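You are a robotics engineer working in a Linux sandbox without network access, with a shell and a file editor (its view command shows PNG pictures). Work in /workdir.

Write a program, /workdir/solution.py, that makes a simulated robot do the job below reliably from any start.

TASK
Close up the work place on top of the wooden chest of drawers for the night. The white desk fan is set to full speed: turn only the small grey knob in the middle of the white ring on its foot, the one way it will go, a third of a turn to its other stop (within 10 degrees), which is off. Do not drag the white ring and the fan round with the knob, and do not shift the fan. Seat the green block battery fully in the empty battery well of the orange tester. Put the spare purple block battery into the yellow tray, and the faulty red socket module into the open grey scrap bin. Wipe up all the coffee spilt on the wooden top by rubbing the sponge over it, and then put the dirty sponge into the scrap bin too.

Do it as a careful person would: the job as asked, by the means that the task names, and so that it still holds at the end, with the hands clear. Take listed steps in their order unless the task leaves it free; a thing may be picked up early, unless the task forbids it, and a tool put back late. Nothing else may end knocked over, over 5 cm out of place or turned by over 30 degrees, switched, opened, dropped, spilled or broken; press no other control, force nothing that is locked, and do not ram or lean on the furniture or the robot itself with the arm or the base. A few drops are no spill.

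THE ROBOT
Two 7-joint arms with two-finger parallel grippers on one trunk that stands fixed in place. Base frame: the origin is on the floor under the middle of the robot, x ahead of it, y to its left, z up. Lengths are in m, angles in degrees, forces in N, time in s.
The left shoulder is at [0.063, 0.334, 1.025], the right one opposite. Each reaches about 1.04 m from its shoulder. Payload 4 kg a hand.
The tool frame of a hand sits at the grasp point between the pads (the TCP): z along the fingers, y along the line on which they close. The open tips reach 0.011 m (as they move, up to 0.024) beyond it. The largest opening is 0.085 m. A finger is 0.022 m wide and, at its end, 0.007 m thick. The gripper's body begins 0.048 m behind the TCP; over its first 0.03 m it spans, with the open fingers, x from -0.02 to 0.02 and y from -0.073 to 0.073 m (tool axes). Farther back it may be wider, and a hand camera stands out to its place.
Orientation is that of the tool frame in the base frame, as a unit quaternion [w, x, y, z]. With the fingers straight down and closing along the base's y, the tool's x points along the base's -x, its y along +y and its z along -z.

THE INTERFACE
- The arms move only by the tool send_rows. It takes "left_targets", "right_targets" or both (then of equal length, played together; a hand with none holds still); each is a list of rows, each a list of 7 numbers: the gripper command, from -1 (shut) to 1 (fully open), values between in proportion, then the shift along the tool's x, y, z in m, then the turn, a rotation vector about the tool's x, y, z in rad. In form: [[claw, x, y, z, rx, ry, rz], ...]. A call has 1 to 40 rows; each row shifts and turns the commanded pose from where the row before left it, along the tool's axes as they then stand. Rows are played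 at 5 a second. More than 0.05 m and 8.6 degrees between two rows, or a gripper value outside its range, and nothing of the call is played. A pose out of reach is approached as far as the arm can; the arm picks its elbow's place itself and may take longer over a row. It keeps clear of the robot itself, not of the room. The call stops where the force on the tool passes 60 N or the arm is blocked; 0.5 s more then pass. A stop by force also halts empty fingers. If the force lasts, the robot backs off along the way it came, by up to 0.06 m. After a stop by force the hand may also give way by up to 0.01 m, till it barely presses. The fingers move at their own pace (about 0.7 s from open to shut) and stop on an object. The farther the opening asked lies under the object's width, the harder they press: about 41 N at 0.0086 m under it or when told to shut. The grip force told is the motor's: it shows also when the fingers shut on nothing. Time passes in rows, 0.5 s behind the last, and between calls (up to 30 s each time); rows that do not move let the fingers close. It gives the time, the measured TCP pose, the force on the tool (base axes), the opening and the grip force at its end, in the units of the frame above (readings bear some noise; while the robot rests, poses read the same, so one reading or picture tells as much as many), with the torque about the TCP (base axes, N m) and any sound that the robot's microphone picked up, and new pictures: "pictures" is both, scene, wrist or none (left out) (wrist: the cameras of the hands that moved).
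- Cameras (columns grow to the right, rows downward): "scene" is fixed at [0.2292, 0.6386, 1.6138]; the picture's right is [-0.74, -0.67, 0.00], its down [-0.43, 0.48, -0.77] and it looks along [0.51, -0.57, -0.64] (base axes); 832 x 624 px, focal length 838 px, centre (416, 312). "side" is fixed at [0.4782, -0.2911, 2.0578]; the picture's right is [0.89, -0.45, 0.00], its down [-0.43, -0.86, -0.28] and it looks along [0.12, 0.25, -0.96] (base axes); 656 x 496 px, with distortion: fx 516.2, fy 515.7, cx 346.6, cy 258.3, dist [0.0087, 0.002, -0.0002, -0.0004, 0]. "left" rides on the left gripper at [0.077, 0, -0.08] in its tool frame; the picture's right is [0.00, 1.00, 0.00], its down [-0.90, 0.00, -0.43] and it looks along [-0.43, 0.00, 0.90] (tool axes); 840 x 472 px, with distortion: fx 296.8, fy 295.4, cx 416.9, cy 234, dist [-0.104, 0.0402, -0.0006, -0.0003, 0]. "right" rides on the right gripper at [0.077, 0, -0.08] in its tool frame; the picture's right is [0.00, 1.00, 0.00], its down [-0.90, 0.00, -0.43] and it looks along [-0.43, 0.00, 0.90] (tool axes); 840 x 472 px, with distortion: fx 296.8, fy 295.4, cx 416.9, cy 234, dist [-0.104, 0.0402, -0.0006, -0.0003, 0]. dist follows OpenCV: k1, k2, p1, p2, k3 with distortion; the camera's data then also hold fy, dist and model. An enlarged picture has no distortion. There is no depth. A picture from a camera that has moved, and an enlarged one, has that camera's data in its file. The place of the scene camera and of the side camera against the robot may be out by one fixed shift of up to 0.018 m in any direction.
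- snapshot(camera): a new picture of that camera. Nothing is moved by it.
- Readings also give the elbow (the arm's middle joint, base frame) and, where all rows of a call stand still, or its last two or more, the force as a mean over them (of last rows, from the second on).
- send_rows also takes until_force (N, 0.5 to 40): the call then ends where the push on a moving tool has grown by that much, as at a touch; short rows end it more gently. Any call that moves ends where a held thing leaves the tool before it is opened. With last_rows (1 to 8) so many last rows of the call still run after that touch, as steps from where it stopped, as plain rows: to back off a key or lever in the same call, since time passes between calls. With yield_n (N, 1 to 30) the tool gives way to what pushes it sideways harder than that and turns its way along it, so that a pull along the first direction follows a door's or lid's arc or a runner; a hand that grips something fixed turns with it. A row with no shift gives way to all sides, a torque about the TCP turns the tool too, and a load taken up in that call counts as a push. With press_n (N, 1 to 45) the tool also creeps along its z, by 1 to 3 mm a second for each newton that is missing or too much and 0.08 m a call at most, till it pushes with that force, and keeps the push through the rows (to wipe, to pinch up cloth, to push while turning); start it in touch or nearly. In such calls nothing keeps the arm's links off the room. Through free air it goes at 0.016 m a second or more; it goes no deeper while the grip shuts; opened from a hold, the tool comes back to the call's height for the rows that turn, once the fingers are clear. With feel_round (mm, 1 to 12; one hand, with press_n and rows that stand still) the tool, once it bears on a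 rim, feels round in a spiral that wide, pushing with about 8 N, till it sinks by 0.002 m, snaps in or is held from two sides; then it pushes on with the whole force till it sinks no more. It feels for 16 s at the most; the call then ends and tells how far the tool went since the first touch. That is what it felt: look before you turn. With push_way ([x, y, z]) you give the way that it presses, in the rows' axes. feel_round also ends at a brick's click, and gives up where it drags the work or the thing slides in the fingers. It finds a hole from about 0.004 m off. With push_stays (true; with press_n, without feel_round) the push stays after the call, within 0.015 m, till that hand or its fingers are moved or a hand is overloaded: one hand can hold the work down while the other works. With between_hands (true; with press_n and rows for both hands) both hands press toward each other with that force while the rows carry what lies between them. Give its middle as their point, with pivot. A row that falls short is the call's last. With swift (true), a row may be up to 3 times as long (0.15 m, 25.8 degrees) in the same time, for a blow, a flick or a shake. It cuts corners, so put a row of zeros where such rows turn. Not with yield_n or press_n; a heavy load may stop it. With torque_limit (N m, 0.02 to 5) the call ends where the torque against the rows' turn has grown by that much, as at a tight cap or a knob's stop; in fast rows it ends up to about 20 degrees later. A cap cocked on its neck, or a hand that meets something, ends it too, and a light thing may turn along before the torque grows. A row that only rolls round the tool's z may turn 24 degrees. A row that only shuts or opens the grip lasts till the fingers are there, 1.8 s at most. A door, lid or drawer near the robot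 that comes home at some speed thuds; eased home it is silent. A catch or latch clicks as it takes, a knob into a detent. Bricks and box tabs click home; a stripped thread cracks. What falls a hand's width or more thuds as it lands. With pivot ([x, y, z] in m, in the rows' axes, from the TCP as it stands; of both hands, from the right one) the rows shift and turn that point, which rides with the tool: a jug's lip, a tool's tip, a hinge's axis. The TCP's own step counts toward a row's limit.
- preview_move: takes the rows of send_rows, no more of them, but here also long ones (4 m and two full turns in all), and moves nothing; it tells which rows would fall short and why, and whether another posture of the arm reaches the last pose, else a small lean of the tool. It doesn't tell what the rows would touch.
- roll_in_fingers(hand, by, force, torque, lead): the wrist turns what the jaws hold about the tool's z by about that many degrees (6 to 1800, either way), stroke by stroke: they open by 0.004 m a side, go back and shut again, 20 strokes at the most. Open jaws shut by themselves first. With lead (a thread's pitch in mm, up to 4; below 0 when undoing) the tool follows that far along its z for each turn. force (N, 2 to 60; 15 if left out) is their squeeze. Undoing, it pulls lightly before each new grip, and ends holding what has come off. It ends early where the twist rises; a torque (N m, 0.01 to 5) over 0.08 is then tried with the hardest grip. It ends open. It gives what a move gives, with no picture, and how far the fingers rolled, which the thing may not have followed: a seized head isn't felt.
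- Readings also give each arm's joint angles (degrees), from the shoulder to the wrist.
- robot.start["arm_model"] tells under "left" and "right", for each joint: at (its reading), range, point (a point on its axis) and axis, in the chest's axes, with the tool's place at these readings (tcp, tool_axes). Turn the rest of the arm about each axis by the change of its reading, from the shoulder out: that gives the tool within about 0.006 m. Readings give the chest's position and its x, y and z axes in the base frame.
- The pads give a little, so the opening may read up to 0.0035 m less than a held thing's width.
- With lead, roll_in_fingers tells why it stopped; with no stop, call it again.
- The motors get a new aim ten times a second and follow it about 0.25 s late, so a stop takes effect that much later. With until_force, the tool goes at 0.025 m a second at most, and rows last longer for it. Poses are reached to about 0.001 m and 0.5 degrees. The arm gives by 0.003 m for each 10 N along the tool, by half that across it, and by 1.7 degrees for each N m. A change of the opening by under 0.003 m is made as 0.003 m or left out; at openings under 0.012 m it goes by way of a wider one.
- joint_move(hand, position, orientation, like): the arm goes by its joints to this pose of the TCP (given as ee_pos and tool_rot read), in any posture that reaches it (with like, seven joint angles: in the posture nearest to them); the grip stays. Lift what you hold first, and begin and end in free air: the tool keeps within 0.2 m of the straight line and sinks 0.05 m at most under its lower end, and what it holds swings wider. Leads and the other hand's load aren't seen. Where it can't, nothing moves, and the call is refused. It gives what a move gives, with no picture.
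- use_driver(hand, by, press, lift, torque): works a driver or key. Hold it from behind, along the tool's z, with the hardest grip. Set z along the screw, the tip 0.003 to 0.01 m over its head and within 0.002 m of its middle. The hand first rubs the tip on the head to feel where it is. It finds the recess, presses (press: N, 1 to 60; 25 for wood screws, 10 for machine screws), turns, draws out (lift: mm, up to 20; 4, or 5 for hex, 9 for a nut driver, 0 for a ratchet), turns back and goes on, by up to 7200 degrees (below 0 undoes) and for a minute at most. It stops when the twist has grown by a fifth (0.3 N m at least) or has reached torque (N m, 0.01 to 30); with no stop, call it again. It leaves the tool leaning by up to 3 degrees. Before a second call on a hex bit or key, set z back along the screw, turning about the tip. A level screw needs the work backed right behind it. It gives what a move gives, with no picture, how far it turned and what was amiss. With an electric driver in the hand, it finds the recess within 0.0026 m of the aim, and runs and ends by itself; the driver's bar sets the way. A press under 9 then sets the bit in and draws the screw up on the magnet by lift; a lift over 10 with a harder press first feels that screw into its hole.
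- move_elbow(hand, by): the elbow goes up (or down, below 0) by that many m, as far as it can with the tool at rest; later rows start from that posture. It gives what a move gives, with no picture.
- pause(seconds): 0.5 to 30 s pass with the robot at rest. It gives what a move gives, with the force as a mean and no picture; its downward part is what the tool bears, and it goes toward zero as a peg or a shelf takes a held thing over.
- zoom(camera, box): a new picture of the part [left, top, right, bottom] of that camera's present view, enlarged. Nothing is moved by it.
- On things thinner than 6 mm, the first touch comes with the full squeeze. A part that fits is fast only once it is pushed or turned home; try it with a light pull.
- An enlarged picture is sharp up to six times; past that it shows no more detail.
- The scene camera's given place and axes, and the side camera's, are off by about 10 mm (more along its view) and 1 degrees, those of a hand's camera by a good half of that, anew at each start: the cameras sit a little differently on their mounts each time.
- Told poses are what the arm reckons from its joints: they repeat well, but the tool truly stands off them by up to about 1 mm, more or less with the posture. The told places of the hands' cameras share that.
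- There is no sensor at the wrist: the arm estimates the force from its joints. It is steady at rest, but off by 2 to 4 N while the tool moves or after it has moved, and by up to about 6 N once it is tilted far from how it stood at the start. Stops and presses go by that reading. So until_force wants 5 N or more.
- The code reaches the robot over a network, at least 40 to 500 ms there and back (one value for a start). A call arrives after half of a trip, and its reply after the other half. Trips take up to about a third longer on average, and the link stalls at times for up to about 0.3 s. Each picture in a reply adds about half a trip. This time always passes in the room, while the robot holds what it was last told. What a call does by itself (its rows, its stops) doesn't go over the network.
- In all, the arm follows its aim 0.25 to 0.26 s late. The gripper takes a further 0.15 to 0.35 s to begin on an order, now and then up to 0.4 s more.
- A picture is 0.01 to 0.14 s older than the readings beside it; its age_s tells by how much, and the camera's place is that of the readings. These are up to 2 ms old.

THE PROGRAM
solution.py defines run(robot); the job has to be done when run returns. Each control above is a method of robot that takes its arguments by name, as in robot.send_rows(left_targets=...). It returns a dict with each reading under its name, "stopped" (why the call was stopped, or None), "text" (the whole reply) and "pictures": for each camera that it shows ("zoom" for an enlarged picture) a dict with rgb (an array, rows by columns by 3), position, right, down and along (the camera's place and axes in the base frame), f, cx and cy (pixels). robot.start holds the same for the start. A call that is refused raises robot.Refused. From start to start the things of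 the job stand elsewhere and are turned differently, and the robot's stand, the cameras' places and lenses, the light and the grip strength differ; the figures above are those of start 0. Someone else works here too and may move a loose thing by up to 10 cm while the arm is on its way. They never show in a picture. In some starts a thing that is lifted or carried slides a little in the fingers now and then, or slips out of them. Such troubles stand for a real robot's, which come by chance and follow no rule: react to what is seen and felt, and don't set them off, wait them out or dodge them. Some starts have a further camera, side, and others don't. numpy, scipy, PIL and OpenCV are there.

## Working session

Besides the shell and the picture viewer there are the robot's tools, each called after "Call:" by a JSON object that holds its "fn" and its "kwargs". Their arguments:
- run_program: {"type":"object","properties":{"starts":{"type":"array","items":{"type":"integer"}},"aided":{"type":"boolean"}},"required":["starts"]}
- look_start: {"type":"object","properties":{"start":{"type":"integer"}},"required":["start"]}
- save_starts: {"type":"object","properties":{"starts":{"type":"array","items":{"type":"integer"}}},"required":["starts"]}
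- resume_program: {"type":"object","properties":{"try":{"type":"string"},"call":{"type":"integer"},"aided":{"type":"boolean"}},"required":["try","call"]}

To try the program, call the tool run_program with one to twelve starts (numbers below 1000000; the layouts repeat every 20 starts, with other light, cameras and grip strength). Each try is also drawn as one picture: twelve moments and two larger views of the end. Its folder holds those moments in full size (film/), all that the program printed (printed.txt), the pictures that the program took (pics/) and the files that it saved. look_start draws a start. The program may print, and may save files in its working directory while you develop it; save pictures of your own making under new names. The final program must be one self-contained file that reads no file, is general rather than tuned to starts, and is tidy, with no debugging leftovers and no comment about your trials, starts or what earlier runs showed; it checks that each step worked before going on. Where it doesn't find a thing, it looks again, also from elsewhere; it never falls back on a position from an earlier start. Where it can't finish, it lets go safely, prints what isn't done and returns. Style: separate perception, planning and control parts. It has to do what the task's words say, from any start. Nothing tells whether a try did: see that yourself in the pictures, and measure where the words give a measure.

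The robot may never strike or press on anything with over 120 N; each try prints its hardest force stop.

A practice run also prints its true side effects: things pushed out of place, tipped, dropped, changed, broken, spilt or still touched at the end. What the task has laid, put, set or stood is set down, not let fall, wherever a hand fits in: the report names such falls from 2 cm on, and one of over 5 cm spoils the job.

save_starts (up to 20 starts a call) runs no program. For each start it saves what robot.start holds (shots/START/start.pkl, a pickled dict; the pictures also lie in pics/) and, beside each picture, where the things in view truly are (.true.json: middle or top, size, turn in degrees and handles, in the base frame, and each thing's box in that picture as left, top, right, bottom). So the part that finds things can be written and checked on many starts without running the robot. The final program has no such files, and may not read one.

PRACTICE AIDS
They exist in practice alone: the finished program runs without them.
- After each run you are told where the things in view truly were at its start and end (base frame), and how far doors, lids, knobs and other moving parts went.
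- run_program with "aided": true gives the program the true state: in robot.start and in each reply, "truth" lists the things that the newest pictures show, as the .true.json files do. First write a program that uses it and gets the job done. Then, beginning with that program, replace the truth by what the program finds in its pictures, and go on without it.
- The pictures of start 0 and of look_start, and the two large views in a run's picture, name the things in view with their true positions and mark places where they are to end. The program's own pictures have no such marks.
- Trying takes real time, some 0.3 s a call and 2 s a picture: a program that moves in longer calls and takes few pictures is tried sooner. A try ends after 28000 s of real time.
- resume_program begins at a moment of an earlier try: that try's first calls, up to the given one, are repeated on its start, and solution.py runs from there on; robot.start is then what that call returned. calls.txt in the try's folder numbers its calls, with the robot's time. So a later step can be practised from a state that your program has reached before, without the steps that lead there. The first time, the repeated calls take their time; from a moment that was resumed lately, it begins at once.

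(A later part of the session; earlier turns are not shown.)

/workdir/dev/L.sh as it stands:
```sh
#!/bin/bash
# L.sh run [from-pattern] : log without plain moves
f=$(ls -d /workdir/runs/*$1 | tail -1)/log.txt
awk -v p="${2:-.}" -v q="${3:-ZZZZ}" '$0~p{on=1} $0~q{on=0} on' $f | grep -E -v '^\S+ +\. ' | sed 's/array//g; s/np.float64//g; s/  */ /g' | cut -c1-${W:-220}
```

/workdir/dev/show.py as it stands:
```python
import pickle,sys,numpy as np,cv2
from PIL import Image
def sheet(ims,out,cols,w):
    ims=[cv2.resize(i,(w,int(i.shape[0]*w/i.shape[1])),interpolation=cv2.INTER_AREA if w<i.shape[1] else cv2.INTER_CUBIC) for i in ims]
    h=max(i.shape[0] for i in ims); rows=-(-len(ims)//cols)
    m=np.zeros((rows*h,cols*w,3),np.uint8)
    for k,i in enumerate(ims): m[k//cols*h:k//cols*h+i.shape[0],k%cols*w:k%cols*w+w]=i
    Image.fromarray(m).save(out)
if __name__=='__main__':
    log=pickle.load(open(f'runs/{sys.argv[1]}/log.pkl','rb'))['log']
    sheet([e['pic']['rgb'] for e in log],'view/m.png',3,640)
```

```bash
cd /workdir; cat src/c_planning.py
```

```text
# ======================================================================================
# Planning
# ======================================================================================

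SIDES = ('right', 'left')
BIN_INSIDE = np.array([0.067, 0.097])
FINGER_ROOM, RELEASE_ROOM = 0.02, 0.011
HOVER = 0.07
CAMERA = np.array([0.077, 0.0, -0.08])
REGRASP_COST = 0.018


@dataclass
class Solid:
    """A box or an upright cylinder that the hand keeps a margin from."""
    pose: np.ndarray
    size: tuple
    margin: float
    cylinder: bool = False
    rounding: float = 0.0

    def distance(self, points):
        local = np.abs((points - self.pose[:3, 3].astype(np.float32)) @ self.pose[:3, :3].astype(np.float32))
        half = np.array(self.size, np.float32) / 2 - self.rounding
        if self.cylinder:
            beyond = [np.hypot(local[..., 0], local[..., 1]) - half[0], local[..., 2] - half[2]]
        else:
            beyond = [local[..., k] - half[k] for k in range(3)]
        outside = np.sqrt(sum(np.maximum(part, 0) ** 2 for part in beyond))
        return outside + np.minimum(np.max(beyond, axis=0), 0) - self.rounding - self.margin


def walls(pose, size, thickness, margin):
    long, wide, high = size
    return [Solid(pose @ frame(sign * (size[k] - thickness[k]) / 2 * axis), wall, margin)
            for k, (axis, wall) in enumerate([(X, (thickness[0], wide, high)), (Y, (long, thickness[1], high))])
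            for sign in (-1, 1)]


@dataclass
class Scene:
    """What is known of the work place."""
    table: Table
    fan: np.ndarray = None
    poses: dict = field(default_factory=dict)
    clutter: list = field(default_factory=list)
    tray_contents: list = field(default_factory=list)
    coffee: np.ndarray = field(default_factory=lambda: np.zeros((0, 3)))
    shunned: list = field(default_factory=list)

    def misgivings(self, tools):
        """The cost of tool poses that are like ones in which the hand has failed."""
        cost = np.zeros(tools.shape[:-2])
        for failed in self.shunned:
            gap = tools - failed
            cost += 0.02 * ((length(gap[..., :3, 3]) < 0.015) & (length(gap[..., :3, :3]).max(axis=-1) < 0.3))
        return cost

    def others(self, kind):
        return {other: pose for other, pose in self.poses.items() if other is not kind}

    def hulls(self):
        things = [hull_of(pose, kind.size) for kind, pose in self.poses.items()]
        return things + ([] if self.fan is None else fan_hulls(self.fan))

    def solids(self, without=()):
        table, middle = self.table, (self.table.low + self.table.high) / 2
        depth, width = table.high - table.low
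        solids = [Solid(upright(table.high[0] + 0.1, middle[1], 1.0), (0.2, 3.0, 2.0), 0.0)]
        solids += [Solid(upright(middle[0], middle[1] + side * (width / 2 + 0.1), 1.0), (depth, 0.2, 2.0), 0.0)
                   for side in (-1, 1)]
        if 'table' not in without:
            solids.append(Solid(upright(*middle, table.height - 0.3), (depth + 0.02, width, 0.6), 0.001))
        solids += [Solid(pose, size, 0.003) for pose, size in self.clutter]
        if self.fan is not None and 'fan' not in without:
            solids += self.fan_solids()
        for kind, pose in self.poses.items():
            if kind in without:
                continue
            if kind is BIN:
                solids += walls(pose, kind.size, (0.005, 0.016), 0.004)
            elif kind is TRAY:
                solids += walls(pose, kind.size, (0.003, 0.003), 0.002)
                solids.append(Solid(pose @ frame((0, 0, -0.007)), (0.12, 0.09, 0.002), 0.0))
                solids += [Solid(place, size, 0.001) for place, size in self.tray_contents]
            elif kind is TESTER:
                solids.append(Solid(pose, kind.size, 0.002, rounding=0.003))
                solids.append(Solid(pose @ frame((0, -0.018, 0.02)), (0.11, 0.03, 0.014), 0.003))
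                solids.append(Solid(pose @ frame((0.012, 0.022, 0.02)), (0.018, 0.018, 0.012), 0.002))
            else:
                solids.append(Solid(pose, kind.size, 0.002))
        return solids

    def fan_solids(self):
        def part(offset, diameter, height, margin, level=False, rounding=0.0):
            pose = self.fan @ frame(offset, spin(Y, 90.0 * level))
            return Solid(pose, (diameter, diameter, height), margin, True, rounding)
        return [part((KNOB_TO_FOOT, 0, 0.011), 2 * FOOT_RADIUS, 0.022, 0.002, rounding=0.008),
                part((0, 0, 0.03), 0.076, 0.06, 0.003),
                part((0.09, 0, 0.12), 0.06, 0.24, 0.005),
                part((0.033, 0, 0.265), 0.274, 0.1, 0.01, True, 0.04),
                part((0.13, 0, 0.265), 0.13, 0.14, 0.01, True, 0.02)]


def hand_spheres(opening):
    """The hand and wrist as spheres in the tool frame: x, y, z and radius."""
    half, tip = 500 * opening, 1000 * fingertip(opening)
    link = np.linspace((half + 26, tip - 49), (61, -62 - 0.66 * half), 4)
    finger = [((-7.5, 0, 7.5), [half + 3.5], tip - np.arange(3.5, 38, 6.5), 3.6),
              ((-4, 4), [half + 7], tip - np.arange(14, 40, 8), 7),
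              ((-11, 0, 11), [half + 10], (tip - 46, tip - 58), 8),
              ((-6, 6), [half + 18], [tip - 44], 8)] + [((-7, 7), [y], [z], 8) for y, z in link]
    groups = finger + [(xs, -np.array(ys), zs, radius) for xs, ys, zs, radius in finger] + [
        ([0], (-36, -12, 12, 36), (-68, -88), 21), ((-22, 22), (-14, 0, 14), [-86], 10),
        ((-20, 20), (-19, 19), (-96, -108), 12), ((-26, 26), [0], (-96, -108), 12),
        ([0], [0], (-125, -150, -180, -210), 40), ([0], [0], (-245, -280, -315), 50),
        ([-49], (-12, 0, 12), (-91, -103, -116), 8),
        ((72, 91), (-15, 0, 15), (-91, -109), 9), ([52], [0], [-116], 16),
        ((45, 63), (-30, 0, 30), [-153], 17)]
    return np.array([(*centre, radius) for *axes, radius in groups for centre in itertools.product(*axes)]) / 1000


def box_spheres(pose, size):
    radius = min(size) / 4
    axes = [np.linspace(radius - side / 2, side / 2 - radius, int(np.ceil(side / radius / 1.8))) for side in size]
    centres = carry(pose, list(itertools.product(*axes)))
    return np.column_stack([centres, np.full(len(centres), radius)])


def clearance(poses, spheres, solids, most=0.03):
    """For each pose, the least room between some spheres and the solids' margins."""
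    least = np.full(len(poses), most)
    radii = spheres[:, 3].astype(np.float32)
    for first in range(0, len(poses), 400):
        centres = carry(poses[first:first + 400], spheres[:, :3]).astype(np.float32)
        middle = (centres.max(axis=0) + centres.min(axis=0)) / 2
        spread = length(centres.max(axis=0) - middle) + radii
        for solid in solids:
            near = solid.distance(middle) - spread < most
            if near.any():
                room = (solid.distance(centres[:, near]) - radii[near]).min(axis=1)
                least[first:first + 400] = np.minimum(least[first:first + 400], room)
    return least


def joint_angles(side, poses):
    """The joint angles that give tool poses with the elbow at its highest."""
    elbow = elbow_offset(side, poses)
    upper, fore = elbow / UPPER_ARM, wrist_offset(side, poses) - elbow
    fore = fore / length(fore)[..., None]
    azimuth = heading(wrist_offset(side, poses))
    across = direction(azimuth + 90)
    wrist = np.stack([np.cross(across, fore), across, fore], -2) @ poses[..., :3, :3]
    sign = 1 if side == 'right' else -1
    return np.stack([sign * azimuth,
                     np.degrees(np.arctan2((upper * direction(azimuth)).sum(-1), upper[..., 2])),
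                     np.zeros_like(azimuth),
                     np.degrees(np.arccos(np.clip((upper * fore).sum(-1), -1, 1))),
                     -sign * heading(wrist[..., 2]),
                     np.degrees(np.arccos(np.clip(wrist[..., 2, 2], -1, 1))),
                     sign * heading(wrist[..., 2, :])], -1)


def strain(side, poses):
    """The cost of holding tool poses: infinite where the arm cannot or should not."""
    joints, span = joint_angles(side, poses), length(wrist_offset(side, poses))
    shoulder, roll, bend, twist = joints[..., 1], np.abs(joints[..., 4]), joints[..., 5], np.abs(joints[..., 6])
    wound = np.abs(winding(side, poses) - 180)
    possible = ((span < REACH) & (span > 0.3) & (shoulder > 9) & (bend < 108) & (roll < 105)
                & (twist < 158) & (wound < 160))
    cost = (0.1 * np.maximum(span - 0.7, 0) + 1e-4 * np.maximum(np.maximum(twist, wound) - 135, 0)
            + 1e-4 * np.maximum(roll - 60, 0) + 2e-4 * np.maximum(25 - bend, 0))
    return np.where(possible, cost, np.inf)


def tightness(room):
    return np.where(room < 0, np.inf, 0.8 * np.maximum(0.006 - room, 0))


# ---- Ways through the air ----

def within_reach(side, poses):
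    """Draws poses toward the shoulder, at their height, as far as the arm's reach asks."""
    wrist = wrist_offset(side, poses)
    excess = length(wrist[..., :2]) - np.sqrt(np.maximum(REACH ** 2 - wrist[..., 2] ** 2, 0))
    return shifted(poses, -np.maximum(excess, 0)[..., None] * direction(heading(wrist)))


def chain(side, waypoints, step, turn):
    return np.vstack([within_reach(side, interpolate(side, a, b, step, turn))
                      for a, b in zip(waypoints, waypoints[1:])])


def route(side, start, end, spheres, solids, beyond=-np.inf):
    """Waypoints from start to end that keep clear of the solids, as low and short as may be.

    The hand would rather stay beyond an x, so that what it holds stays over the top.
    """
    def raised(pose, height, front=np.inf):
        offset = max(height - pose[2, 3], 0) * Z + min(front - pose[0, 3], 0) * X
        return within_reach(side, shifted(pose, offset))

    def price(waypoints):
        path = chain(side, waypoints, 0.012, 4.0)
        room = clearance(path, spheres, solids)
        if room.min() < needed:
            return np.inf
        awkward = np.mean(~np.isfinite(strain(side, path)) | (path[:, 0, 3] < beyond))
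        return length(np.diff(path[:, :3, 3], axis=0)).sum() + np.maximum(0.022 - room, 0).sum() * 4 + 0.3 * awkward

    needed = min(0.004, clearance(np.array([start, end]), spheres, solids).min() - 0.0005)
    low = min(start[2, 3], end[2, 3])
    options = [[start, end]] + [[start, raised(start, low + rise, front), raised(end, low + rise, front), end]
                                for rise in (0.03, 0.06, 0.1, 0.15) for front in (np.inf, 0.62)]
    random = np.random.default_rng(0)
    for _ in range(8):
        prices = [price(waypoints) for waypoints in options]
        if min(prices) < np.inf:
            return options[int(np.argmin(prices))]
        options = [[start] + [within_reach(side, shifted(pose, random.uniform((-0.18, -0.15, 0), (0.03, 0.15, 0.2))))
                              for pose in (start, end)] + [end] for _ in range(15)]
    raise Trouble('no clear way for the hand')


def vantage(side, points, scene, now, spheres, sees, away_from, beyond):
    """A tool pose from which the hand's camera shows many of some points.

    sees tells which points of the tool frame the camera shows. Gives the cost and the pose, or None.
    """
    target = (points.min(axis=0) + points.max(axis=0)) / 2
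    azimuth = heading(target - SHOULDER[side])
    yaw, lean, slant, way, far = np.array(list(itertools.product(
        range(40, 321, 35), (0, 20, 40), (0.1, 0.4, 0.8), range(0, 360, 45), (0.22, 0.3)))).T
    eyes = target + far[:, None] * (Z + slant[:, None] * direction(way))
    poses = tool_pose(eyes, azimuth + yaw, lean, azimuth) @ frame(-CAMERA)
    cost = (strain(side, poses) + 0.006 * slant ** 2 + 0.02 * far + 0.02 * (poses[:, 0, 3] < beyond)
            + 0.01 * length(poses[:, :3, 3] - now[:3, 3]) + 3e-5 * np.abs(winding(side, poses) - winding(side, now)))
    for other in away_from:
        cost += 0.4 * np.maximum(0.1 - length(eyes - other), 0)
    shown = sees(carry(inverse(poses), points))
    best = np.argsort(cost - 0.06 * shown.mean(axis=1))[:200]
    solids = scene.solids()
    best = best[np.isfinite(cost[best]) & (clearance(poses[best], spheres, solids) > 0.015)]
    lines = np.linspace(eyes[best, None], points + 0.008 * Z, 30)[8:].astype(np.float32)
    for solid in solids:
        shown[best] &= solid.distance(lines).min(axis=0) > 0
    best = best[shown[best].any(axis=1)]
    cost -= 0.06 * shown.mean(axis=1)
    return min(((cost[k], poses[k]) for k in best), key=lambda option: option[0], default=None)


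# ---- Taking things and letting them go ----

@dataclass
class Grasp:
    """A way to hold a thing: its pose in the tool frame, and its width between the pads."""
    held: np.ndarray
    width: float
    cost: float
    side: str = None
    skew: float = 0.0
    room: float = FINGER_ROOM

    def tool(self, pose):
        """Where the hand takes a thing; closing turns the thing by the skew."""
        return turned(pose, self.skew) @ inverse(self.held)

    def made(self, tool, pose):
        """The grasp that comes about where the fingers close on a thing and centre it."""
        return replace(self, held=frame((inverse(tool) @ pose)[:3, 3] * (1, 0, 1), self.held[:3, :3]))


@dataclass
class Release:
    """Where the hand lets go, and where it comes from and goes back to."""
    pose: np.ndarray
    entry: np.ndarray
    cost: float
    fall: float = 0.0


@dataclass
class Transfer:
    grasp: Grasp
    release: Release
    goal: object

    @property
    def cost(self):
        return self.grasp.cost + self.release.cost

    @property
    def place(self):
        return self.release.pose @ self.grasp.held


def grip_opening(kind, width):
    """The opening at which a thing of some width is held; foam that is squeezed hard would cling."""
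    return 0.87 * width if kind is SPONGE else width


def grasps_of(kind, pose, gaps=(0.004,), pitches=(0, 15, 30, 45, 60), shares=(0, 0.5, 1)):
    """Grasps on a resting thing; the fingertips stay a gap above its underside."""
    size, up = np.array(kind.size), np.abs(pose[2, :3]).argmax()
    pad = np.array(list(itertools.product(np.arange(-0.01, 0.011, 0.002), [0], -np.arange(0.001, 0.036, 0.002))))
    grasps = []
    for closing, along in itertools.permutations(set(range(3)) - {up}):
        width, slack = size[closing], size[along] / 2 - 0.009
        if width > 0.065:
            continue
        tip = fingertip(grip_opening(kind, width))
        for sign, gap, pitch, share in itertools.product(
                (-1, 1), gaps, {s * p for p in pitches for s in (-1, 1)},
                {s * p for p in shares for s in (-1, 1)} if slack > 0.008 else [0]):
            across = sign * pose[:3, closing]
            rotation = np.column_stack([np.cross(across, -Z), across, -Z]) @ spin(Y, pitch)
            rise = gap + 0.011 * abs(rotation[2, 0]) - 0.006 * rotation[2, 2] - size[up] / 2
            point = pose[:3, 3] + share * slack * pose[:3, along] + rise * Z
            held = inverse(frame(point - (tip - 0.006) * rotation[:, 2], rotation)) @ pose
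< truncated lines 322-435 >
...:3].T @ place[:3, :3])
    stages = [(-0.0025, rim + 0.004, 7.0), (-0.0025, rim - 0.003, 7.0), (0.0035, rim - 0.003, 7.0),
              (0.003, (place - well)[2, 3], 0.0)]
    return [well @ edge @ frame((ahead, sideways, rise), spin(Y, tilt)) @ inverse(edge) @ flip
            for ahead, rise, tilt in stages]


class IntoTray(Goal):
    container = TRAY

    def releases(self, side, grasps, pose, scene):
        tray = scene.poses[TRAY]
        places = tray @ lying(self.kind, pose, np.arange(-0.042, 0.043, 0.006), np.arange(-0.024, 0.025, 0.006),
                              TRAY_FLOOR - TRAY.size[2] / 2, np.arange(0.0, 360.0, 15.0))
        beside = walls(tray, (*TRAY.size[:2], 0.1), (0.003, 0.003), 0.003)
        beside += [Solid(place, (*size[:2], 0.1), 0.003) for place, size in scene.tray_contents]
        room = clearance(places, box_spheres(frame(), self.kind.size), beside, 0.01)
        return flat_releases(self, side, grasps, places[room > 0], 0.5 * (0.01 - room[room > 0]), scene, 0.03)


class OntoTable(Goal):
    """A free spot of the top, where a thing is laid down to be taken anew."""

    def __init__(self, kind, places, costs):
        super().__init__(kind)
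        self.places, self.costs = places, costs

    def releases(self, side, grasps, pose, scene):
        return flat_releases(self, side, grasps, self.places, self.costs, scene, 0.04)


class IntoBin(Goal):
    container, stand_off = BIN, 0.02

    def leeway(self, release):
        return max(0.042 - release.fall, 0.006)

    def releases(self, side, grasps, pose, scene):
        """Lowers the hand in many stances, then in more stances around the best of them."""
        random, solids, container = np.random.default_rng(0), scene.solids([self.kind, 'fan']), scene.poses[BIN]
        azimuth = heading(container[:3, 3] - SHOULDER[side])
        releases = [None] * len(grasps)
        for width in {grasp.width for grasp in grasps}:
            group = [k for k, grasp in enumerate(grasps) if grasp.width == width]
            spheres = working_spheres(self.kind, width, self.room)
            stances = random.uniform((-0.06, -0.085, 0, 0, azimuth - 50), (0.06, 0.085, 360, 55, azimuth + 50), (6000, 5))
            for scatter in (1.0, 0.7, 0.4, 0.2, 0.1, 0.0):
                stances, deepest, efforts = self.lower(side, stances, spheres, solids, container)
                if not len(stances):
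                    break
                seeds = []
                for k in group:
                    tools, entries, costs, falls = self.let_go(side, deepest, grasps[k], container)
                    costs += efforts + scene.misgivings(tools)
                    n = costs.argmin()
                    if costs[n] < (releases[k].cost if releases[k] else np.inf):
                        releases[k] = Release(tools[n], entries[n], costs[n], falls[n])
                    seeds += [(costs[m] + grasps[k].cost, m) for m in np.argsort(costs)[:2]]
                chosen = stances[list(dict.fromkeys(m for _, m in sorted(seeds)))[:24]]
                noise = random.normal(0, scatter, (30, len(chosen), 5)) * (0.01, 0.02, 15, 5, 12)
                stances = np.vstack([chosen, *(chosen + noise)])
        return releases

    @staticmethod
    def lower(side, stances, spheres, solids, container):
        """How deep the hand gets in each stance: x and y in the bin, yaw, lean and its heading."""
        tools = tool_pose(carry(container, np.pad(stances[:, :2], ((0, 0), (0, 1)))), *stances[:, 2:].T)
        usable = np.isfinite(strain(side, shifted(tools, -0.03 * Z)))
        stances, tools = stances[usable], shifted(tools[usable], 0.1 * Z)
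        moving, steps = np.arange(len(tools)), np.zeros(len(tools))
        for _ in range(14):
            room = clearance(tools[moving], spheres, solids, 0.04)
            moving, room = moving[room > 0.0005], room[room > 0.0005]
            tools[moving, 2, 3] -= np.maximum(room, 0.002)
            steps[moving] += 1
        effort = np.where(steps > 0, strain(side, tools), np.inf)
        return stances[np.isfinite(effort)], tools[np.isfinite(effort)], effort[np.isfinite(effort)]

    def let_go(self, side, deepest, grasp, container):
        """For each stance: the poses to let go in and to come from, the cost, and how far the thing sinks.

        Where it would sink far, the hand uses up its margin from the rim.
        """
        floor, rim = container[2, 3] - BIN.size[2] / 2 + BIN_FLOOR, container[2, 3] + BIN.size[2] / 2
        lowest = hull_of(deepest @ grasp.held, self.kind.size)[..., 2:].min(axis=1)
        tools = shifted(deepest, np.maximum(floor + 0.002 - lowest, 0) * Z)
        entries = within_reach(side, shifted(deepest, (rim + 0.02 - lowest) * Z))
        corners, way = hull_of(tools @ grasp.held, self.kind.size), (entries - tools)[:, None, :3, 3]
        at_rim = corners + np.maximum(rim - corners[..., 2:], 0) / np.maximum(way[..., 2:], 1e-3) * way
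        room = (BIN_INSIDE - np.abs(carry(inverse(container), np.hstack([corners, at_rim]))[..., :2])).min(axis=(1, 2))
        fall = corners[..., 2].mean(axis=1) - floor - min(self.kind.size) / 2
        cost = tightness(room - 0.002) + 0.5 * fall + 1.5 * np.maximum(fall - 0.015, 0)
        cost[length(wrist_offset(side, tools)) > REACH] = np.inf
        further = np.clip((fall - 0.028) / 2, 0, 0.005)
        return shifted(tools, -further[:, None] * Z), entries, cost, fall - further


class ForWiping(Goal):
    """The sponge is taken by its middle, so that it can be pressed flat on the top."""

    def grasps(self, pose):
        return grasps_of(self.kind, pose, (0.009,), (0, 12, 24), (0,)) if abs(pose[2, 0]) < 0.1 else []

    def releases(self, side, grasps, pose, scene):
        releases, wet = [], scene.coffee[::4]
        for grasp in grasps:
            strokes, left = plan_strokes(side, grasp, pose, wet, scene, 0.014)
            cost = 0.1 * left / len(wet) + 0.002 * len(strokes)
            releases.append(Release(strokes[0][0], shifted(strokes[0][0], 0.03 * Z), cost) if strokes else None)
        return releases


def plan_strokes(side, grasp, pose, wet, scene, step=0.007):
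    """Straight strokes (pairs of tool poses) that rub over wet points; also how many stay wet."""
    table, solids = scene.table, scene.solids([SPONGE, 'table'])
    spheres = np.vstack([hand_spheres(grip_opening(SPONGE, grasp.width)), box_spheres(grasp.held, SPONGE.size)])
    stance = spin(Z, -heading(pose[:, 0])) @ pose[:3, :3]
    half = np.abs(stance) @ SPONGE.size / 2
    rubbing = half[:2] * (0.8, 0.63)
    lanes = []
    for yaw in range(0, 360, 30):
        axes = spin(Z, yaw)
        local = wet @ axes
        us, vs = (np.arange(local[:, k].min() - 0.03, local[:, k].max() + 0.031, step) for k in (0, 1))
        cells = np.stack(np.meshgrid(us, vs, [table.height + half[2]], indexing='ij'), -1)[:, :, 0]
        tools = frame(cells @ axes.T, axes @ stance) @ inverse(grasp.held)
        free = np.isfinite(strain(side, shifted(tools, 0.03 * Z).reshape(-1, 4, 4))).reshape(cells.shape[:2])
        free &= (cells @ axes.T)[..., 0] > table.low[0] + 0.025
        free[free] = clearance(shifted(tools[free], -0.003 * Z), spheres, solids, 0.008) > 0.005
        for way in (0, 1):
            for row in range(free.shape[1 - way]):
                line = np.take(free, row, axis=1 - way)
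                edges = np.flatnonzero(np.diff(np.pad(line, 1).astype(int))).reshape(-1, 2)
                for first, last in edges[np.diff(edges)[:, 0] * step > 0.025]:
                    run = np.take(cells, row, axis=1 - way)[first:last]
                    offset = np.abs(local[:, :2] - np.clip(local, run[0], run[-1])[:, :2])
                    lanes.append(((offset < rubbing).all(axis=1), local[:, way], run[:, way],
                                  np.take(tools, row, axis=1 - way)[first:last], rubbing[way], offset[:, 1 - way]))
    strokes, left = [], np.ones(len(wet), bool)
    while lanes and left.any() and len(strokes) < 6:
        def worth(lane):
            turning = abs(winding(side, lane[3][0]) - winding(side, strokes[-1][0])) if strokes else 0.0
            gained = (1 - 4 * lane[5])[lane[0] & left].sum()
            return gained * (1 - turning / 400) * (1 - min(30 * strain(side, lane[3][0]), 0.5))
        covered, position, run, tools, span, _ = max(
            sorted(lanes, key=lambda lane: -(lane[0] & left).sum())[:150], key=worth)
        if not (covered & left).any():
            break
        ends = position[covered & left].min() - 1.2 * span, position[covered & left].max() + 1.2 * span
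        first, last = (np.abs(run - end).argmin() for end in ends)
        strokes.append((tools[first], tools[last]))
        left &= ~covered
    return strokes, left.sum()


def ways_to_take(kind, pose, grasps, scene):
    """The grasps that either hand can make on a resting thing, the cheapest first.

    Only where there is none does the hand open less, or come askew.
    """
    ways = []
    for skew, narrow in itertools.product((0, 12, 24), (False, True)) if grasps else ():
        tried = [replace(grasp, room=0.009, cost=grasp.cost + 0.006) for grasp in grasps] if narrow else grasps
        for side, turn in itertools.product(SIDES, {-skew, skew}):
            costs = take_costs(side, kind, turned(pose, turn)[None], tried, scene)[0] + 0.001 * skew
            ways += [replace(grasp, cost=cost, side=side, skew=turn) for grasp, cost in zip(tried, costs) if cost < np.inf]
        if ways:
            break
    return sorted(ways, key=lambda grasp: grasp.cost)


def transfers(goal, grasps, pose, scene):
    """How each of some grasps brings a thing to a goal, the cheapest first."""
    found = []
    for side in SIDES:
        own = [grasp for grasp in grasps if grasp.side == side]
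        found += [Transfer(grasp, release, goal)
                  for grasp, release in zip(own, goal.releases(side, own, pose, scene) if own else ()) if release]
    return sorted(found, key=lambda transfer: transfer.cost)


def free_places(kind, near, scene):
    """Poses in which a thing lies flat on the top with room around it, and dry."""
    table, solids = scene.table, scene.solids([kind, 'table'])
    xs, ys = table.low[0] + np.arange(0.06, 0.27, 0.035), np.arange(table.low[1] + 0.2, table.high[1] - 0.2, 0.035)
    spots = lying(kind, frame(), xs, ys, table.height, [0.0])
    room = clearance(spots, np.array([[0, 0, 0, kind.size[0] / 2]]), solids, 0.05)
    if len(scene.coffee):
        apart = length(spots[:, None, :2, 3] - scene.coffee[::3, :2]).min(axis=1)
        room = np.minimum(room, 4 * (apart - kind.size[0] / 2 - 0.005))
    order = np.argsort(-np.minimum(room, 0.04) + 0.03 * length(spots[:, :3, 3] - near))
    chosen = []
    for k in order[room[order] > 0.008]:
        if all(length(spots[k, :3, 3] - other[:3, 3]) > 0.06 for other in chosen):
            chosen.append(spots[k])
    return np.array([spot @ upright(0, 0, 0, yaw) for spot in chosen[:8] for yaw in range(0, 360, 20)]).reshape(-1, 4, 4)


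def set_downs(kind, rested, scene, grasps):
    """Transfers that lay a thing on a free spot, on the face on which it rested."""
    places = free_places(kind, rested[:3, 3], scene)
    rise = np.abs(rested[2, :3]) @ kind.size / 2 - kind.size[2] / 2
    return transfers(OntoTable(kind, places @ frame(rise * Z, rested[:3, :3]), 0.0), grasps, rested, scene)


def plan_set_down(kind, rested, scene, grasp):
    found = set_downs(kind, rested, scene, [grasp])
    if not found:
        raise Trouble(f'no place was found to lay the {kind.name} down')
    return found[0]


def plan_transfer(goal, pose, scene, holding=None, may_regrasp=True):
    """Brings a thing to its goal, or first to a free spot where it can be taken better.

    pose tells how the thing rests, or rested before it was taken with the grasp in holding.
    """
    def options(grasps):
        return [replace(holding, cost=0.0)] if holding else ways_to_take(kind, pose, grasps, scene)

    kind = goal.kind
    direct = transfers(goal, options(goal.grasps(pose)), pose, scene)[:1]
    if direct and (not may_regrasp or direct[0].cost < REGRASP_COST):
        return direct[0]
    flat = pose if abs(pose[2, 2]) > 0.9 else upright(*pose[:3, 3])
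    ideal = transfers(goal, [replace(grasp, side=side) for grasp in goal.grasps(flat) for side in SIDES], flat, scene)[:12]
    places = free_places(kind, pose[:3, 3], scene) @ frame(rotation=spin(X, 180.0 * (flat[2, 2] < 0)))
    staged = []
    if ideal and len(places):
        onward = np.min([take_costs(way.grasp.side, kind, places, [way.grasp], scene)[:, 0]
                         + way.release.cost for way in ideal], axis=0)
        grasps = grasps_of(kind, pose, (0.004, 0.008))
        if flat is not pose:
            places = toppling(kind, np.vstack([places, places @ frame(rotation=spin(X, 180.0))]), pose)
            onward = np.concatenate([onward, onward + REGRASP_COST])
            grasps = [grasp for grasp in grasps if (places @ inverse(grasp.held))[:, 2, 2].min() < -0.75]
        staged = transfers(OntoTable(kind, places, onward + REGRASP_COST), options(grasps)[:40], pose, scene)
    found = direct + staged or set_downs(kind, pose, scene, options(grasps_of(kind, pose))[:10])
    return min(found, key=lambda transfer: transfer.cost, default=None)


# ---- Touching and turning ----

def plan_touches(points, scene):
    """The hand, and its poses, whose shut fingertips touch two points with one edge."""
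    options, spheres = [], hand_spheres(0.0)
    for side, half_turn, pitch in itertools.product(SIDES, (0, 180), (-16, -8, 8, 16)):
        rotation = spin(Z, heading(points[1] - points[0]) + half_turn) @ FINGERS_DOWN @ spin(Y, pitch)
        edge = rotation @ (-0.011 * np.sign(rotation[2, 0]), 0.0, fingertip(0.0))
        tools = frame(points - edge, rotation)
        raised = shifted(tools, 0.022 * Z)
        cost = np.maximum(strain(side, tools), strain(side, raised)).max() + 2e-4 * abs(pitch)
        options.append((cost + tightness(clearance(shifted(tools, 0.005 * Z), spheres, scene.solids([GREEN]))).max(), side, tools))
    cost, side, tools = min(options, key=lambda option: option[0])
    if cost == np.inf:
        raise Trouble('the battery in the well cannot be reached')
    return side, tools


def at_knob(centre, way, back=0.0):
    """The tool pose, almost level and under the fan's head, in which the pads lie beside the knob."""
    return backed(tool_pose(centre + 0.017 * Z, way + 180, 68, way), 0.012 + back)


def round_knob(start, centre, way, back=0.0):
    """Poses that swing the hand round the knob's axis till it points a way."""
    now = heading(start[:, 2])
    ways = now + np.linspace(0, wrap(way - now), int(abs(wrap(way - now)) / 3) + 2)[1:]
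    poses = np.array([at_knob(centre, step, back) for step in ways])
    return shifted(poses, np.linspace(start[:3, 3] - at_knob(centre, now, back)[:3, 3], np.zeros(3), len(ways) + 1)[1:])
```

```bash
cd /workdir; cat src/d_control.py; W=170 dev/L.sh 038_start249 | sed -n '/seat the/,/put the purple/p' | head -80
```

```text
# ======================================================================================
# Control
# ======================================================================================

MOST_ROWS = 40
SQUEEZE = 0.008
GUARD = 10.0
PARK = {'left': tool_pose((0.49, 0.42, 1.11), 180), 'right': tool_pose((0.49, -0.40, 1.11), 180)}


class Arm:
    """One arm with its gripper and its camera."""

    def __init__(self, robot, side, readings):
        self.robot, self.side, self.readings = robot, side, readings
        self.mount = Mount(robot.start, side)
        self.aim, self.asked = self.pose, FULL_OPENING
        self.load, self.grasp = None, None
        self.lens = self.view_of(robot.start['pictures'][side])

    @property
    def pose(self):
        return pose_of(self.readings, self.side)

    @property
    def opening(self):
        return self.readings[self.side + '_gripper_width']

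    @property
    def gripping(self):
        return self.readings[self.side + '_grip_force'] > 0.7

    @property
    def tangled(self):
        """Whether the shoulder or the wrist has flipped over, which brings joints to their stops."""
        joints = self.readings[self.side + '_joint angles']
        return joints[1] < 0 or joints[5] < 0 and abs(joint_angles(self.side, self.pose)[4]) < 90

    def spheres(self):
        hand = np.vstack([hand_spheres(width) for width in (self.opening, max(self.asked, 0.0))])
        return np.vstack([hand, box_spheres(self.grasp.held, self.load.size)]) if self.load else hand

    # ---- Moving ----

    def rows(self, poses):
        """Tool poses as the rows of one call."""
        claw = np.clip(2 * self.asked / FULL_OPENING - 1, -1, 1)
        steps = inverse(np.array([self.aim, *poses[:-1]])) @ poses
        turns = Rotation.from_matrix(steps[:, :3, :3]).as_rotvec()
        return {self.side + '_targets': np.column_stack([np.full(len(poses), claw), steps[:, :3, 3], turns]).tolist()}

    def followable(self, poses):
        """How many of some poses the arm can be trusted to follow."""
        text = self.robot.preview_move(**self.rows(poses))['text']
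        row, short = re.search(r'row (\d+)', text), re.search(r'short by ([\d.]+) m and ([\d.]+) deg', text)
        if not row:
            return len(poses)
        say('PREVIEW', len(poses), text)
        slightly = short and float(short[1]) < 0.006 and float(short[2]) < 3.0
        return int(row[1]) - (not slightly)

    def send(self, poses, **options):
        """Moves through tool poses in one call; tells whether the arm was stopped."""
        reply = self.robot.send_rows(**self.rows(poses), **options)
        self.readings.update(reply)
        self.aim = self.pose if reply['stopped'] else poses[-1]
        return bool(reply['stopped'])

    def play(self, poses, **options):
        """Moves through tool poses, minding the load; tells whether the arm was stopped."""
        for first in range(0, len(poses), MOST_ROWS):
            stopped = self.send(poses[first:first + MOST_ROWS], **options)
            if stopped and self.load:
                self.send([self.aim])
            if self.load and not self.gripping:
                kind, self.load = self.load, None
                raise Slipped(f'the {kind.name} slipped out of the fingers')
            if stopped:
                return True
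        return False

    def move(self, end, step=0.02):
        """A straight move where nothing should be in the way."""
        if self.play(interpolate(self.side, self.aim, end, step)):
            raise Trouble('the hand was stopped on its way')

    def feel(self, end, force=GUARD):
        """A slow straight move that ends at a touch; tells whether there was one."""
        return self.play(interpolate(self.side, self.aim, end, 0.004, 2.0), until_force=force)

    def travel(self, end, scene):
        """A move through the air round whatever is in the way."""
        def go(goal):
            self.follow(route(self.side, self.aim, goal, self.spheres(), scene.solids([self.load]), beyond)[1:])

        beyond = scene.table.low[0] + 0.04 if self.load else -np.inf
        if self.tangled:
            say('TANGLED')
            refuge = shifted(PARK[self.side], (-0.06, 0.0, 0.02))
            go(frame(refuge[:3, 3], self.aim[:3, :3]))
            self.unfold(refuge)
        go(end)

    def unfold(self, end):
        """A move by the joints, away from the top, that ends in the usual posture."""
        turn = np.roll(Rotation.from_matrix(end[:3, :3]).as_quat(), 1)
        self.readings.update(self.robot.joint_move(hand=self.side, position=end[:3, 3].tolist(),
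                                                   orientation=turn.tolist(),
                                                   like=joint_angles(self.side, end).tolist()))
        self.aim = self.pose

    def follow(self, waypoints):
        """A move through the air in straight pieces."""
        poses = [self.aim]
        for waypoint in waypoints:
            if differ(poses[-1], waypoint, 0.0005, 0.3):
                poses += [*chain(self.side, [poses[-1], waypoint], 0.03 if self.load else 0.04, 7.0), waypoint]
        self.sweep(poses[1:] or poses)

    def sweep(self, poses):
        """Moves through poses in the air, but only as far at a time as the arm can follow."""
        end = poses[-1]
        while len(poses):
            count = self.followable(poses[:MOST_ROWS])
            if self.play(poses[:count]):
                raise Trouble('the hand was stopped on its way')
            if not self.raise_elbow(0.08 if count else 0.02) and not count:
                raise Trouble('the arm cannot follow its way')
            poses = poses[count:]
        self.settle(end)

    def raise_elbow(self, slack):
        """Brings the elbow back up if it has drifted; tells whether it rose."""
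        before = np.array(self.readings[self.side + '_elbow'])
        if length(SHOULDER[self.side] + elbow_offset(self.side, self.pose) - before) > slack:
            self.readings.update(self.robot.move_elbow(hand=self.side, by=0.4))
            self.aim = self.pose
        return length(self.readings[self.side + '_elbow'] - before) > 0.01

    def settle(self, target, tolerance=0.0012):
        """Corrects what the tool is off its target."""
        for _ in range(3):
            if not differ(self.pose, target, tolerance, 0.7):
                return
            self.aim = self.pose
            self.move(target)
        if differ(self.pose, target, 0.004, 2.0):
            raise Trouble('the hand does not reach its place')

    def withdraw(self, table):
        """Draws the hand back along its fingers till it is clear of the small things on the top."""
        low = table.height + 0.085 - self.aim[2, 3]
        if low > 0:
            self.move(within_reach(self.side, backed(self.aim, min(low / max(-self.aim[2, 2], 0.1), 0.08))))

    # ---- Gripping ----

    def set_opening(self, width):
        self.asked = min(width, FULL_OPENING)
        self.play([self.aim])

    def close_on(self, kind, grasp):
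        """Closes the fingers; tells whether they hold something as wide as the thing."""
        expected = grip_opening(kind, grasp.width)
        self.set_opening(expected if kind is SPONGE else expected - SQUEEZE)
        if self.gripping and -0.006 < self.opening - expected < 0.004:
            self.load, self.grasp = kind, grasp
        return self.load is not None

    def let_go(self, room):
        self.load = None
        self.set_opening(self.grasp.width + room)

    # ---- Looking ----

    def hidden(self):
        """What stands in the camera's way, in the tool frame."""
        load = [hull_of(self.grasp.held, np.add(self.load.size, 4 * self.load.tolerance))] if self.load else []
        return hand_outline(self.opening) + load

    def view_of(self, picture, gains=None):
        return View(picture, self.pose[:3, 3], self.mount, self.hidden(), gains)

    def look(self, gains=None):
        return self.view_of(self.robot.snapshot(camera=self.side)['pictures'][self.side], gains)

    def zoom(self, view, points):
        """An enlarged picture of some points of the present view."""
        pixels, size = view.pixels(points), np.array(view.open.shape[::-1])
        half = np.minimum(np.maximum(np.ptp(pixels, axis=0) / 2 + 12, (70, 40)), size / 2)
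        middle = np.clip((pixels.min(axis=0) + pixels.max(axis=0)) / 2, half, size - half)
        box = [int(value) for value in (*(middle - half), *(middle + half))]
        return self.view_of(self.robot.zoom(camera=self.side, box=box)['pictures']['zoom'], view.gains)
[110|70] ===== seat the green battery in the tester
[110|70] plan green battery IntoWell right w26 p7 sk0 L7 c4 f0 at [ 0.68 -0.065 0.904]
[114|74] relocate green battery 0.9 (([-0.6, -0.1, 0. ]), ([ 0. , 0. , -0.2]))
[114|74] seen green battery ('err', ([ 0.3, -0.9, 1. ]), 0.2, 'tilt', 0)
[115|76] relocate green battery 1.4 (([0.7, 0.7, 0. ]), ([ 0. , 0. , -3.6]))
[115|76] seen green battery ('err', ([ 0.3, -1.1, 1. ]), -0.2, 'tilt', 0)
[118|78] relocate green battery 2.3 (([0.5, 1.3, 0. ]), ([ 0. , 0. , -1.3]))
[118|78] seen green battery ('err', ([ 0.5, -1.3, 1. ]), 0.3, 'tilt', 0)
[126|86] relocate tester 0.9 (([-2. , -0.5, 0. ]), ([ 0. , 0. , -0.6]))
[126|86] seen tester ('err', ([ 1.5, -0.7, -3. ]), -0.2, 'tilt', 0)
[126|87] zoomed ('err', ([ 1.3, -0.6, -3. ]), -0.0, 'tilt', 0)
[126|89] find_held [0. 0. 0.] 0.76 0.76
[126|89] held (([-1.1, 0.5, 0.5]), 'tilt', 0, 0)
[135|97] find_held [0. 0. 0.] 0.76 0.76
[135|97] held (([-0.9, -0.1, 1.3]), 'tilt', 0, 0)
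[135|97] well 0.0 (([ 1.5, -0.5, 0.9]), ([ 0. , 0.1, -0.3])) [-4.6555 -4.6461 -4.5557 -4.5464]
[135|98] release True (([-1.5, -0.5, 0.9]), ([ 0. , 0.1, -0.3])) fall 0 {'centre': [0.68, -0.066, 0.878], 'yaw': 179.0, 'tilt': 0, 'foot_top_z': [0.869, 0.887]}
[140|101] after {'centre': [0.68, -0.067, 0.872], 'yaw': -180.0, 'tilt': 9, 'foot_top_z': [0.86, 0.884]}
[153|112] probe [5.9858 1.4858] {'centre': [0.68, -0.067, 0.872], 'yaw': -180.0, 'tilt': 9, 'foot_top_z': [0.86, 0.884]}
[157|117] search green battery 1 ('err', ([-0.9, -0.2, -3. ]), 0.3, 'tilt', 9)
[160|120] search green battery 2 ('err', ([-0.7, -0.2, -3. ]), -0.5, 'tilt', 9)
[160|120] plan green battery NONE
[160|120] TROUBLE no way was found to take the green battery
[163|123] search green battery 1 ('err', ([-2.4, -0. , 12. ]), -0.0, 'tilt', 9)
[166|126] search green battery 2 ('err', ([-0.8, 0.1, -3. ]), 0.7, 'tilt', 9)
[180|137] probe [5.4858 1.3858] {'centre': [0.68, -0.068, 0.872], 'yaw': 180.0, 'tilt': 9, 'foot_top_z': [0.86, 0.884]}
[186|143] search green battery 1 ('err', ([-0.8, 0.6, -3. ]), -0.6, 'tilt', 9)
[188|146] search green battery 2 ('err', ([-0.7, 0.6, -3. ]), -1.1, 'tilt', 9)
[188|146] plan green battery NONE
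[188|146] TROUBLE no way was found to take the green battery
[191|149] search green battery 1 ('err', ([-2.4, 0.9, 12. ]), -0.3, 'tilt', 9)
[194|152] search green battery 2 ('err', ([-0.9, 1. , -3. ]), 0.4, 'tilt', 9)
[209|163] probe [5.9858 1.2858] {'centre': [0.68, -0.068, 0.872], 'yaw': 180.0, 'tilt': 9, 'foot_top_z': [0.86, 0.884]}
[213|168] search green battery 1 ('err', ([-1.2, 0.9, -3. ]), 0.1, 'tilt', 9)
[216|171] search green battery 2 ('err', ([-0.8, 0.7, -3. ]), -1.2, 'tilt', 9)
[216|171] plan green battery NONE
[216|171] TROUBLE no way was found to take the green battery
[216|171] ===== put the purple battery into the tray
```

```bash
cd /workdir; sed -n 318,440p src/c_planning.py
```

```text
            rotation = np.column_stack([np.cross(across, -Z), across, -Z]) @ spin(Y, pitch)
            rise = gap + 0.011 * abs(rotation[2, 0]) - 0.006 * rotation[2, 2] - size[up] / 2
            point = pose[:3, 3] + share * slack * pose[:3, along] + rise * Z
            held = inverse(frame(point - (tip - 0.006) * rotation[:, 2], rotation)) @ pose
            touching = (np.abs(carry(inverse(held), pad + tip * Z)) < size / 2).all(axis=1).sum() * 4e-6
            deepest = carry(held, box_corners(-size / 2, size / 2))[:, 2].min()
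            if touching > 0.9e-4 and deepest > -0.04 and rotation[2, 0] > -0.55:
                cost = (0.005 * (pitch / 60) ** 2 + 0.003 * abs(share) + 0.008 * (width > size[along])
                        + 0.006 * max(-rotation[2, 0], 0))
                grasps.append(Grasp(held, width, cost + 20 * max(2.4e-4 - touching, 0),
                                    room=0.014 if kind is SPONGE else FINGER_ROOM))
    return sorted(grasps, key=lambda grasp: grasp.cost)


def lift_way(tool):
    """The way out of a grasp: back along the fingers, and more upward the flatter they lie."""
    return np.array([*(-tool[:2, 2] * min(-2 * tool[2, 2], 1.0)), max(-tool[2, 2], 0.5)])


def working_spheres(kind, width, room):
    """The hand opened some room wider than a thing, and its tips once they have closed on it."""
    closed = hand_spheres(grip_opening(kind, width))
    return np.vstack([hand_spheres(min(width + room, FULL_OPENING)), closed[closed[:, 2] > closed[:, 2].max() - 0.008]])


def take_costs(side, kind, poses, grasps, scene):
    """The cost of each grasp (columns) on a thing at each of some poses (rows)."""
    tools = poses[:, None] @ inverse(np.array([grasp.held for grasp in grasps]))
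    flat, solids = tools.reshape(-1, 4, 4), scene.solids([kind])
    cost = np.maximum(strain(side, flat), strain(side, backed(flat, 0.03))).reshape(tools.shape[:2])
    cost[~np.isfinite(strain(side, within_reach(side, backed(flat, HOVER)))).reshape(cost.shape)] = np.inf
    widths = np.array([grasp.width for grasp in grasps])
    for width in set(widths):
        spheres = working_spheres(kind, width, grasps[0].room)
        for back in (0.0, 0.015, 0.035, HOVER):
            alive = np.isfinite(cost) & (widths == width)
            cost[alive] += tightness(clearance(backed(tools[alive], back), spheres, solids, 0.006)) / (1 + 99 * back)
    return cost + scene.misgivings(tools) + [grasp.cost for grasp in grasps]


def flat_releases(goal, side, grasps, places, place_costs, scene, rise):
    """For each grasp, the best of some places to lay the thing down in, coming from above."""
    releases, solids = [], scene.solids([goal.kind])
    for grasp in grasps:
        tools = places @ inverse(grasp.held)
        cost = place_costs + scene.misgivings(tools) + np.maximum(strain(side, tools), strain(side, shifted(tools, rise * Z)))
        best = np.argsort(cost)[:40]
        best = best[np.isfinite(cost[best])]
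        spheres = working_spheres(goal.kind, grasp.width, goal.room)
        for share in (0.0, 0.4, 1.0):
            cost[best] += tightness(clearance(shifted(tools[best], share * rise * Z), spheres, solids, 0.006)) / 2
            best = best[np.isfinite(cost[best])]
        k = best[cost[best].argmin()] if len(best) else None
        releases.append(None if k is None else Release(tools[k], shifted(tools[k], rise * Z), cost[k]))
    return releases


def lying(kind, grasps_from, xs, ys, level, yaws):
    """Poses of a thing that rests on the same face as in another pose."""
    x, y, yaw = (values.ravel() for values in np.meshgrid(xs, ys, yaws))
    rise = np.abs(grasps_from[2, :3]) @ kind.size / 2
    return frame(np.column_stack([x, y, np.full(len(x), level + rise)]), spin(Z, yaw) @ grasps_from[:3, :3])


def toppling(kind, places, pose):
    """Poses on an edge, between a pose and some flat places, from which a thing falls onto these."""
    tilted = places @ frame(rotation=spin(np.cross(pose[2, :3], places[:, 2, :3]), 40.0))
    return shifted(tilted, (np.abs(tilted[:, 2:3, :3]) @ kind.size - kind.size[2]) / 2 * Z)


def settled(kind, pose):
    """The pose in which a thing comes to rest that is let go on an edge."""
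    axis = np.abs(pose[2, :3]).argmax()
    rotation = Rotation.align_vectors([Z], [np.sign(pose[2, axis]) * pose[:3, axis]])[0].as_matrix() @ pose[:3, :3]
    return frame(pose[:3, 3] + (kind.size[axis] - np.abs(pose[2, :3]) @ kind.size) / 2 * Z, rotation)


class Goal:
    """Where a thing is to go: the grasps that suit it, and how it is let go there."""
    container, stand_off = None, 0.06

    def __init__(self, kind):
        self.kind = kind

    @property
    def room(self):
        """How much wider than the thing the fingers open; foam that leans on a pad would catch on its tip."""
        return RELEASE_ROOM if self.kind is not SPONGE else 0.025 if self.container else 0.016

    def leeway(self, release):
        """How far above its release the hand may let go if it meets something on the way."""
        return 0.014

    def grasps(self, pose):
        return grasps_of(self.kind, pose)

    def releases(self, side, grasps, pose, scene):
        raise NotImplementedError


class IntoWell(Goal):
    container, room = TESTER, 0.006

    def grasps(self, pose):
        grasps = grasps_of(self.kind, pose, (0.0095,), (0, 7, 14), (0,)) if abs(pose[2, 2]) > 0.9 else []
        return [replace(grasp, cost=grasp.cost + 0.01 * (grasp.held[0, 0] > 0))
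                for grasp in grasps if grasp.width == self.kind.size[1]]

    def releases(self, side, grasps, pose, scene):
        rises = np.arange(0.007, 0.012, 0.0005)
        places = scene.poses[TESTER] @ WELL @ frame(rises[:, None] * Z, spin(X, 180.0 * (pose[2, 2] < 0)))
        return flat_releases(self, side, grasps, places, 0.9 * (rises - 0.009), scene, 0.025)


def way_into_well(well, place, sideways):
    """Poses of the battery that dip its flat end into the well, push it to the wall and level it."""
    edge = frame(np.array(BATTERY_SIZE) * (0.5, 0, -0.5))
    rim, flip = TESTER.size[2] - WELL_FLOOR, frame(rotation=well[:3, :3].T @ place[:3, :3])
    stages = [(-0.0025, rim + 0.004, 7.0), (-0.0025, rim - 0.003, 7.0), (0.0035, rim - 0.003, 7.0),
              (0.003, (place - well)[2, 3], 0.0)]
    return [well @ edge @ frame((ahead, sideways, rise), spin(Y, tilt)) @ inverse(edge) @ flip
            for ahead, rise, tilt in stages]
```

```bash
cd /workdir; cat dev/data.py; cat dev/make.sh; cat dev/x_res.py; ls runs | tail -15; ls dev
```

```text
import pickle,glob,sys,os,time,numpy as np,importlib,cv2
np.set_printoptions(suppress=True,linewidth=200)
sys.path.insert(0,'/workdir/dev')
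from show import sheet
def build():
    src=''.join(open(f).read() for f in sorted(glob.glob('/workdir/src/*.py')))
    open('/workdir/dev/built.py','w').write(src); return src
build()
import built as S
S.say=lambda *a:None; S.delta=S.versus=S.describe=S.true_low=S.true_held=lambda *a:None
RUNS=sorted(glob.glob('/workdir/runs/009_*')+glob.glob('/workdir/runs/010_*'))
def load(run,cal=True):
    d=pickle.load(open(run+'/log.pkl','rb')); M={h:S.Mount(d['start'],h) for h in('left','right')}
    if cal and os.path.exists(run+'/cal.pkl'):
        c=pickle.load(open(run+'/cal.pkl','rb'))
        for h in M: M[h].pose=c[h]
        d['z']=c['z']
    V=[];g=None
    for e in d['log']:
        v=S.View(e['pic'],e['pos'],M[e['side']],S.hand_outline(e['w']),gains=g if e['tag'].endswith('z') else None); g=v.gains; v.tag=e['tag']; v.truth=e['truth']; V.append(v)
    T={}
    for e in [d['start']]+d['log']:
        for t in e['truth'] or []: T.setdefault((t['name'],tuple(np.round(t.get('centre',t.get('top')),2))),t)
    d.update(M=M,V=V,T=list(T.values())); return d
def tr(d,name): return [t for t in d['T'] if t['name'].endswith(name)]
KIND={k.name:k for k in (S.GREEN,S.PURPLE,S.MODULE,S.SPONGE,S.TRAY,S.TESTER,S.BIN)}
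TN={'green battery':'block battery','purple battery':'block battery','red module':'socket module','sponge':'sponge','tray':'parts tray','scrap bin':'scrap bin','tester':'continuity tester'}
class Try:
    def __init__(s,tag):
        s.dir=sorted(glob.glob(f'/workdir/runs/*{tag}'))[-1]; d=s.d=pickle.load(open(s.dir+'/log.pkl','rb'))
        s.M={h:S.Mount(d['start'],h) for h in('left','right')}
        for h in s.M: s.M[h].pose=d['mounts'][h]
        s.E={e['n']:e for e in d['pics']}; s.table=S.Table(**d['scene']['table']); s.name=s.dir[-12:]
    def view(s,n):
        e=s.E[n]; v=S.View({**e['pic'],'rgb':cv2.imdecode(e['pic']['rgb'],1)},e['pos'],s.M[e['side']],e.get('hidden') or S.hand_outline(e['w']),e['gains']); v.e=e; v.n=n; return v
    def scene(s,n):
        c=s.d['scene']; return S.Scene(s.table,c['fan'],{KIND[k]:p for k,p in s.E[n]['poses'].items()},c['clutter'],c['tray_contents'])
    def truth(s,n,kind,near):
        ts=s.E[n]['truth'].get(TN[kind.name],[]); return min(ts,key=lambda t:S.length(np.array(t['centre'])-near),default=None)
    def find(s,word):
        import re
        return [int(re.match(r'\[\d+\|(\d+)\]',l).group(1)) for l in open(s.dir+'/log.txt') if re.search(word,l)]
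def draw(v,pts,col=(255,0,255),im=None):
    im=v.rgb.copy() if im is None else im
    h=cv2.convexHull(v.pixels(pts).astype(np.int32)); cv2.polylines(im,[h],True,col,1); return im
#!/bin/bash
cd /workdir
if [ "$1" = final ]; then cat src/*.py | grep -v '^\s*say(' > solution.py; else cat src/*.py dev/tail.py $1 > solution.py; fi
python3 -c "import ast;ast.parse(open('solution.py').read())" && python3 -m pyflakes solution.py 2>/dev/null; wc -l solution.py

_run0 = run
def run(robot):
    robot.start['pictures'] = {h: robot.snapshot(camera=h)['pictures'][h] for h in SIDES}
    _run0(robot)
033_start220
034_start220
035_start220
036_start220
037_start220
038_start240
038_start242
038_start244
038_start246
038_start247
038_start249
038_start253
038_start254
038_start255
038_start256
L.sh
arm.py
base.py
built.py
cal.py
cal2.py
cal_005_start0_left.pkl
cal_005_start0_right.pkl
cal_005_start6_left.pkl
cal_005_start6_right.pkl
data.py
e1.py
e2.py
e3.py
e4.py
e5.py
e6.py
ed.py
g1.py
g2.py
g3.py
g4.py
g5.py
g6.py
grid.py
lay.py
make.sh
mont.py
show.py
solution_014.py
summ.py
survey0.py
t1.py
t10.py
t11.py
t12.py
t13.py
t14.py
t15.py
t16.py
t17.py
t2.py
t20.py
t21.py
t22.py
t23.py
t24.py
t25.py
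t26.py
t27.py
t28.py
t29.py
t3.py
t30.py
t31.py
t32.py
t33.py
t4.py
t5.py
t6.py
t7.py
t8.py
t9.py
tail.py
v.py
x_k.py
x_res.py
x_side.py
x_snag.py
x_sq.py
x_sq2.py
x_sq3.py
x_tmp.py
```

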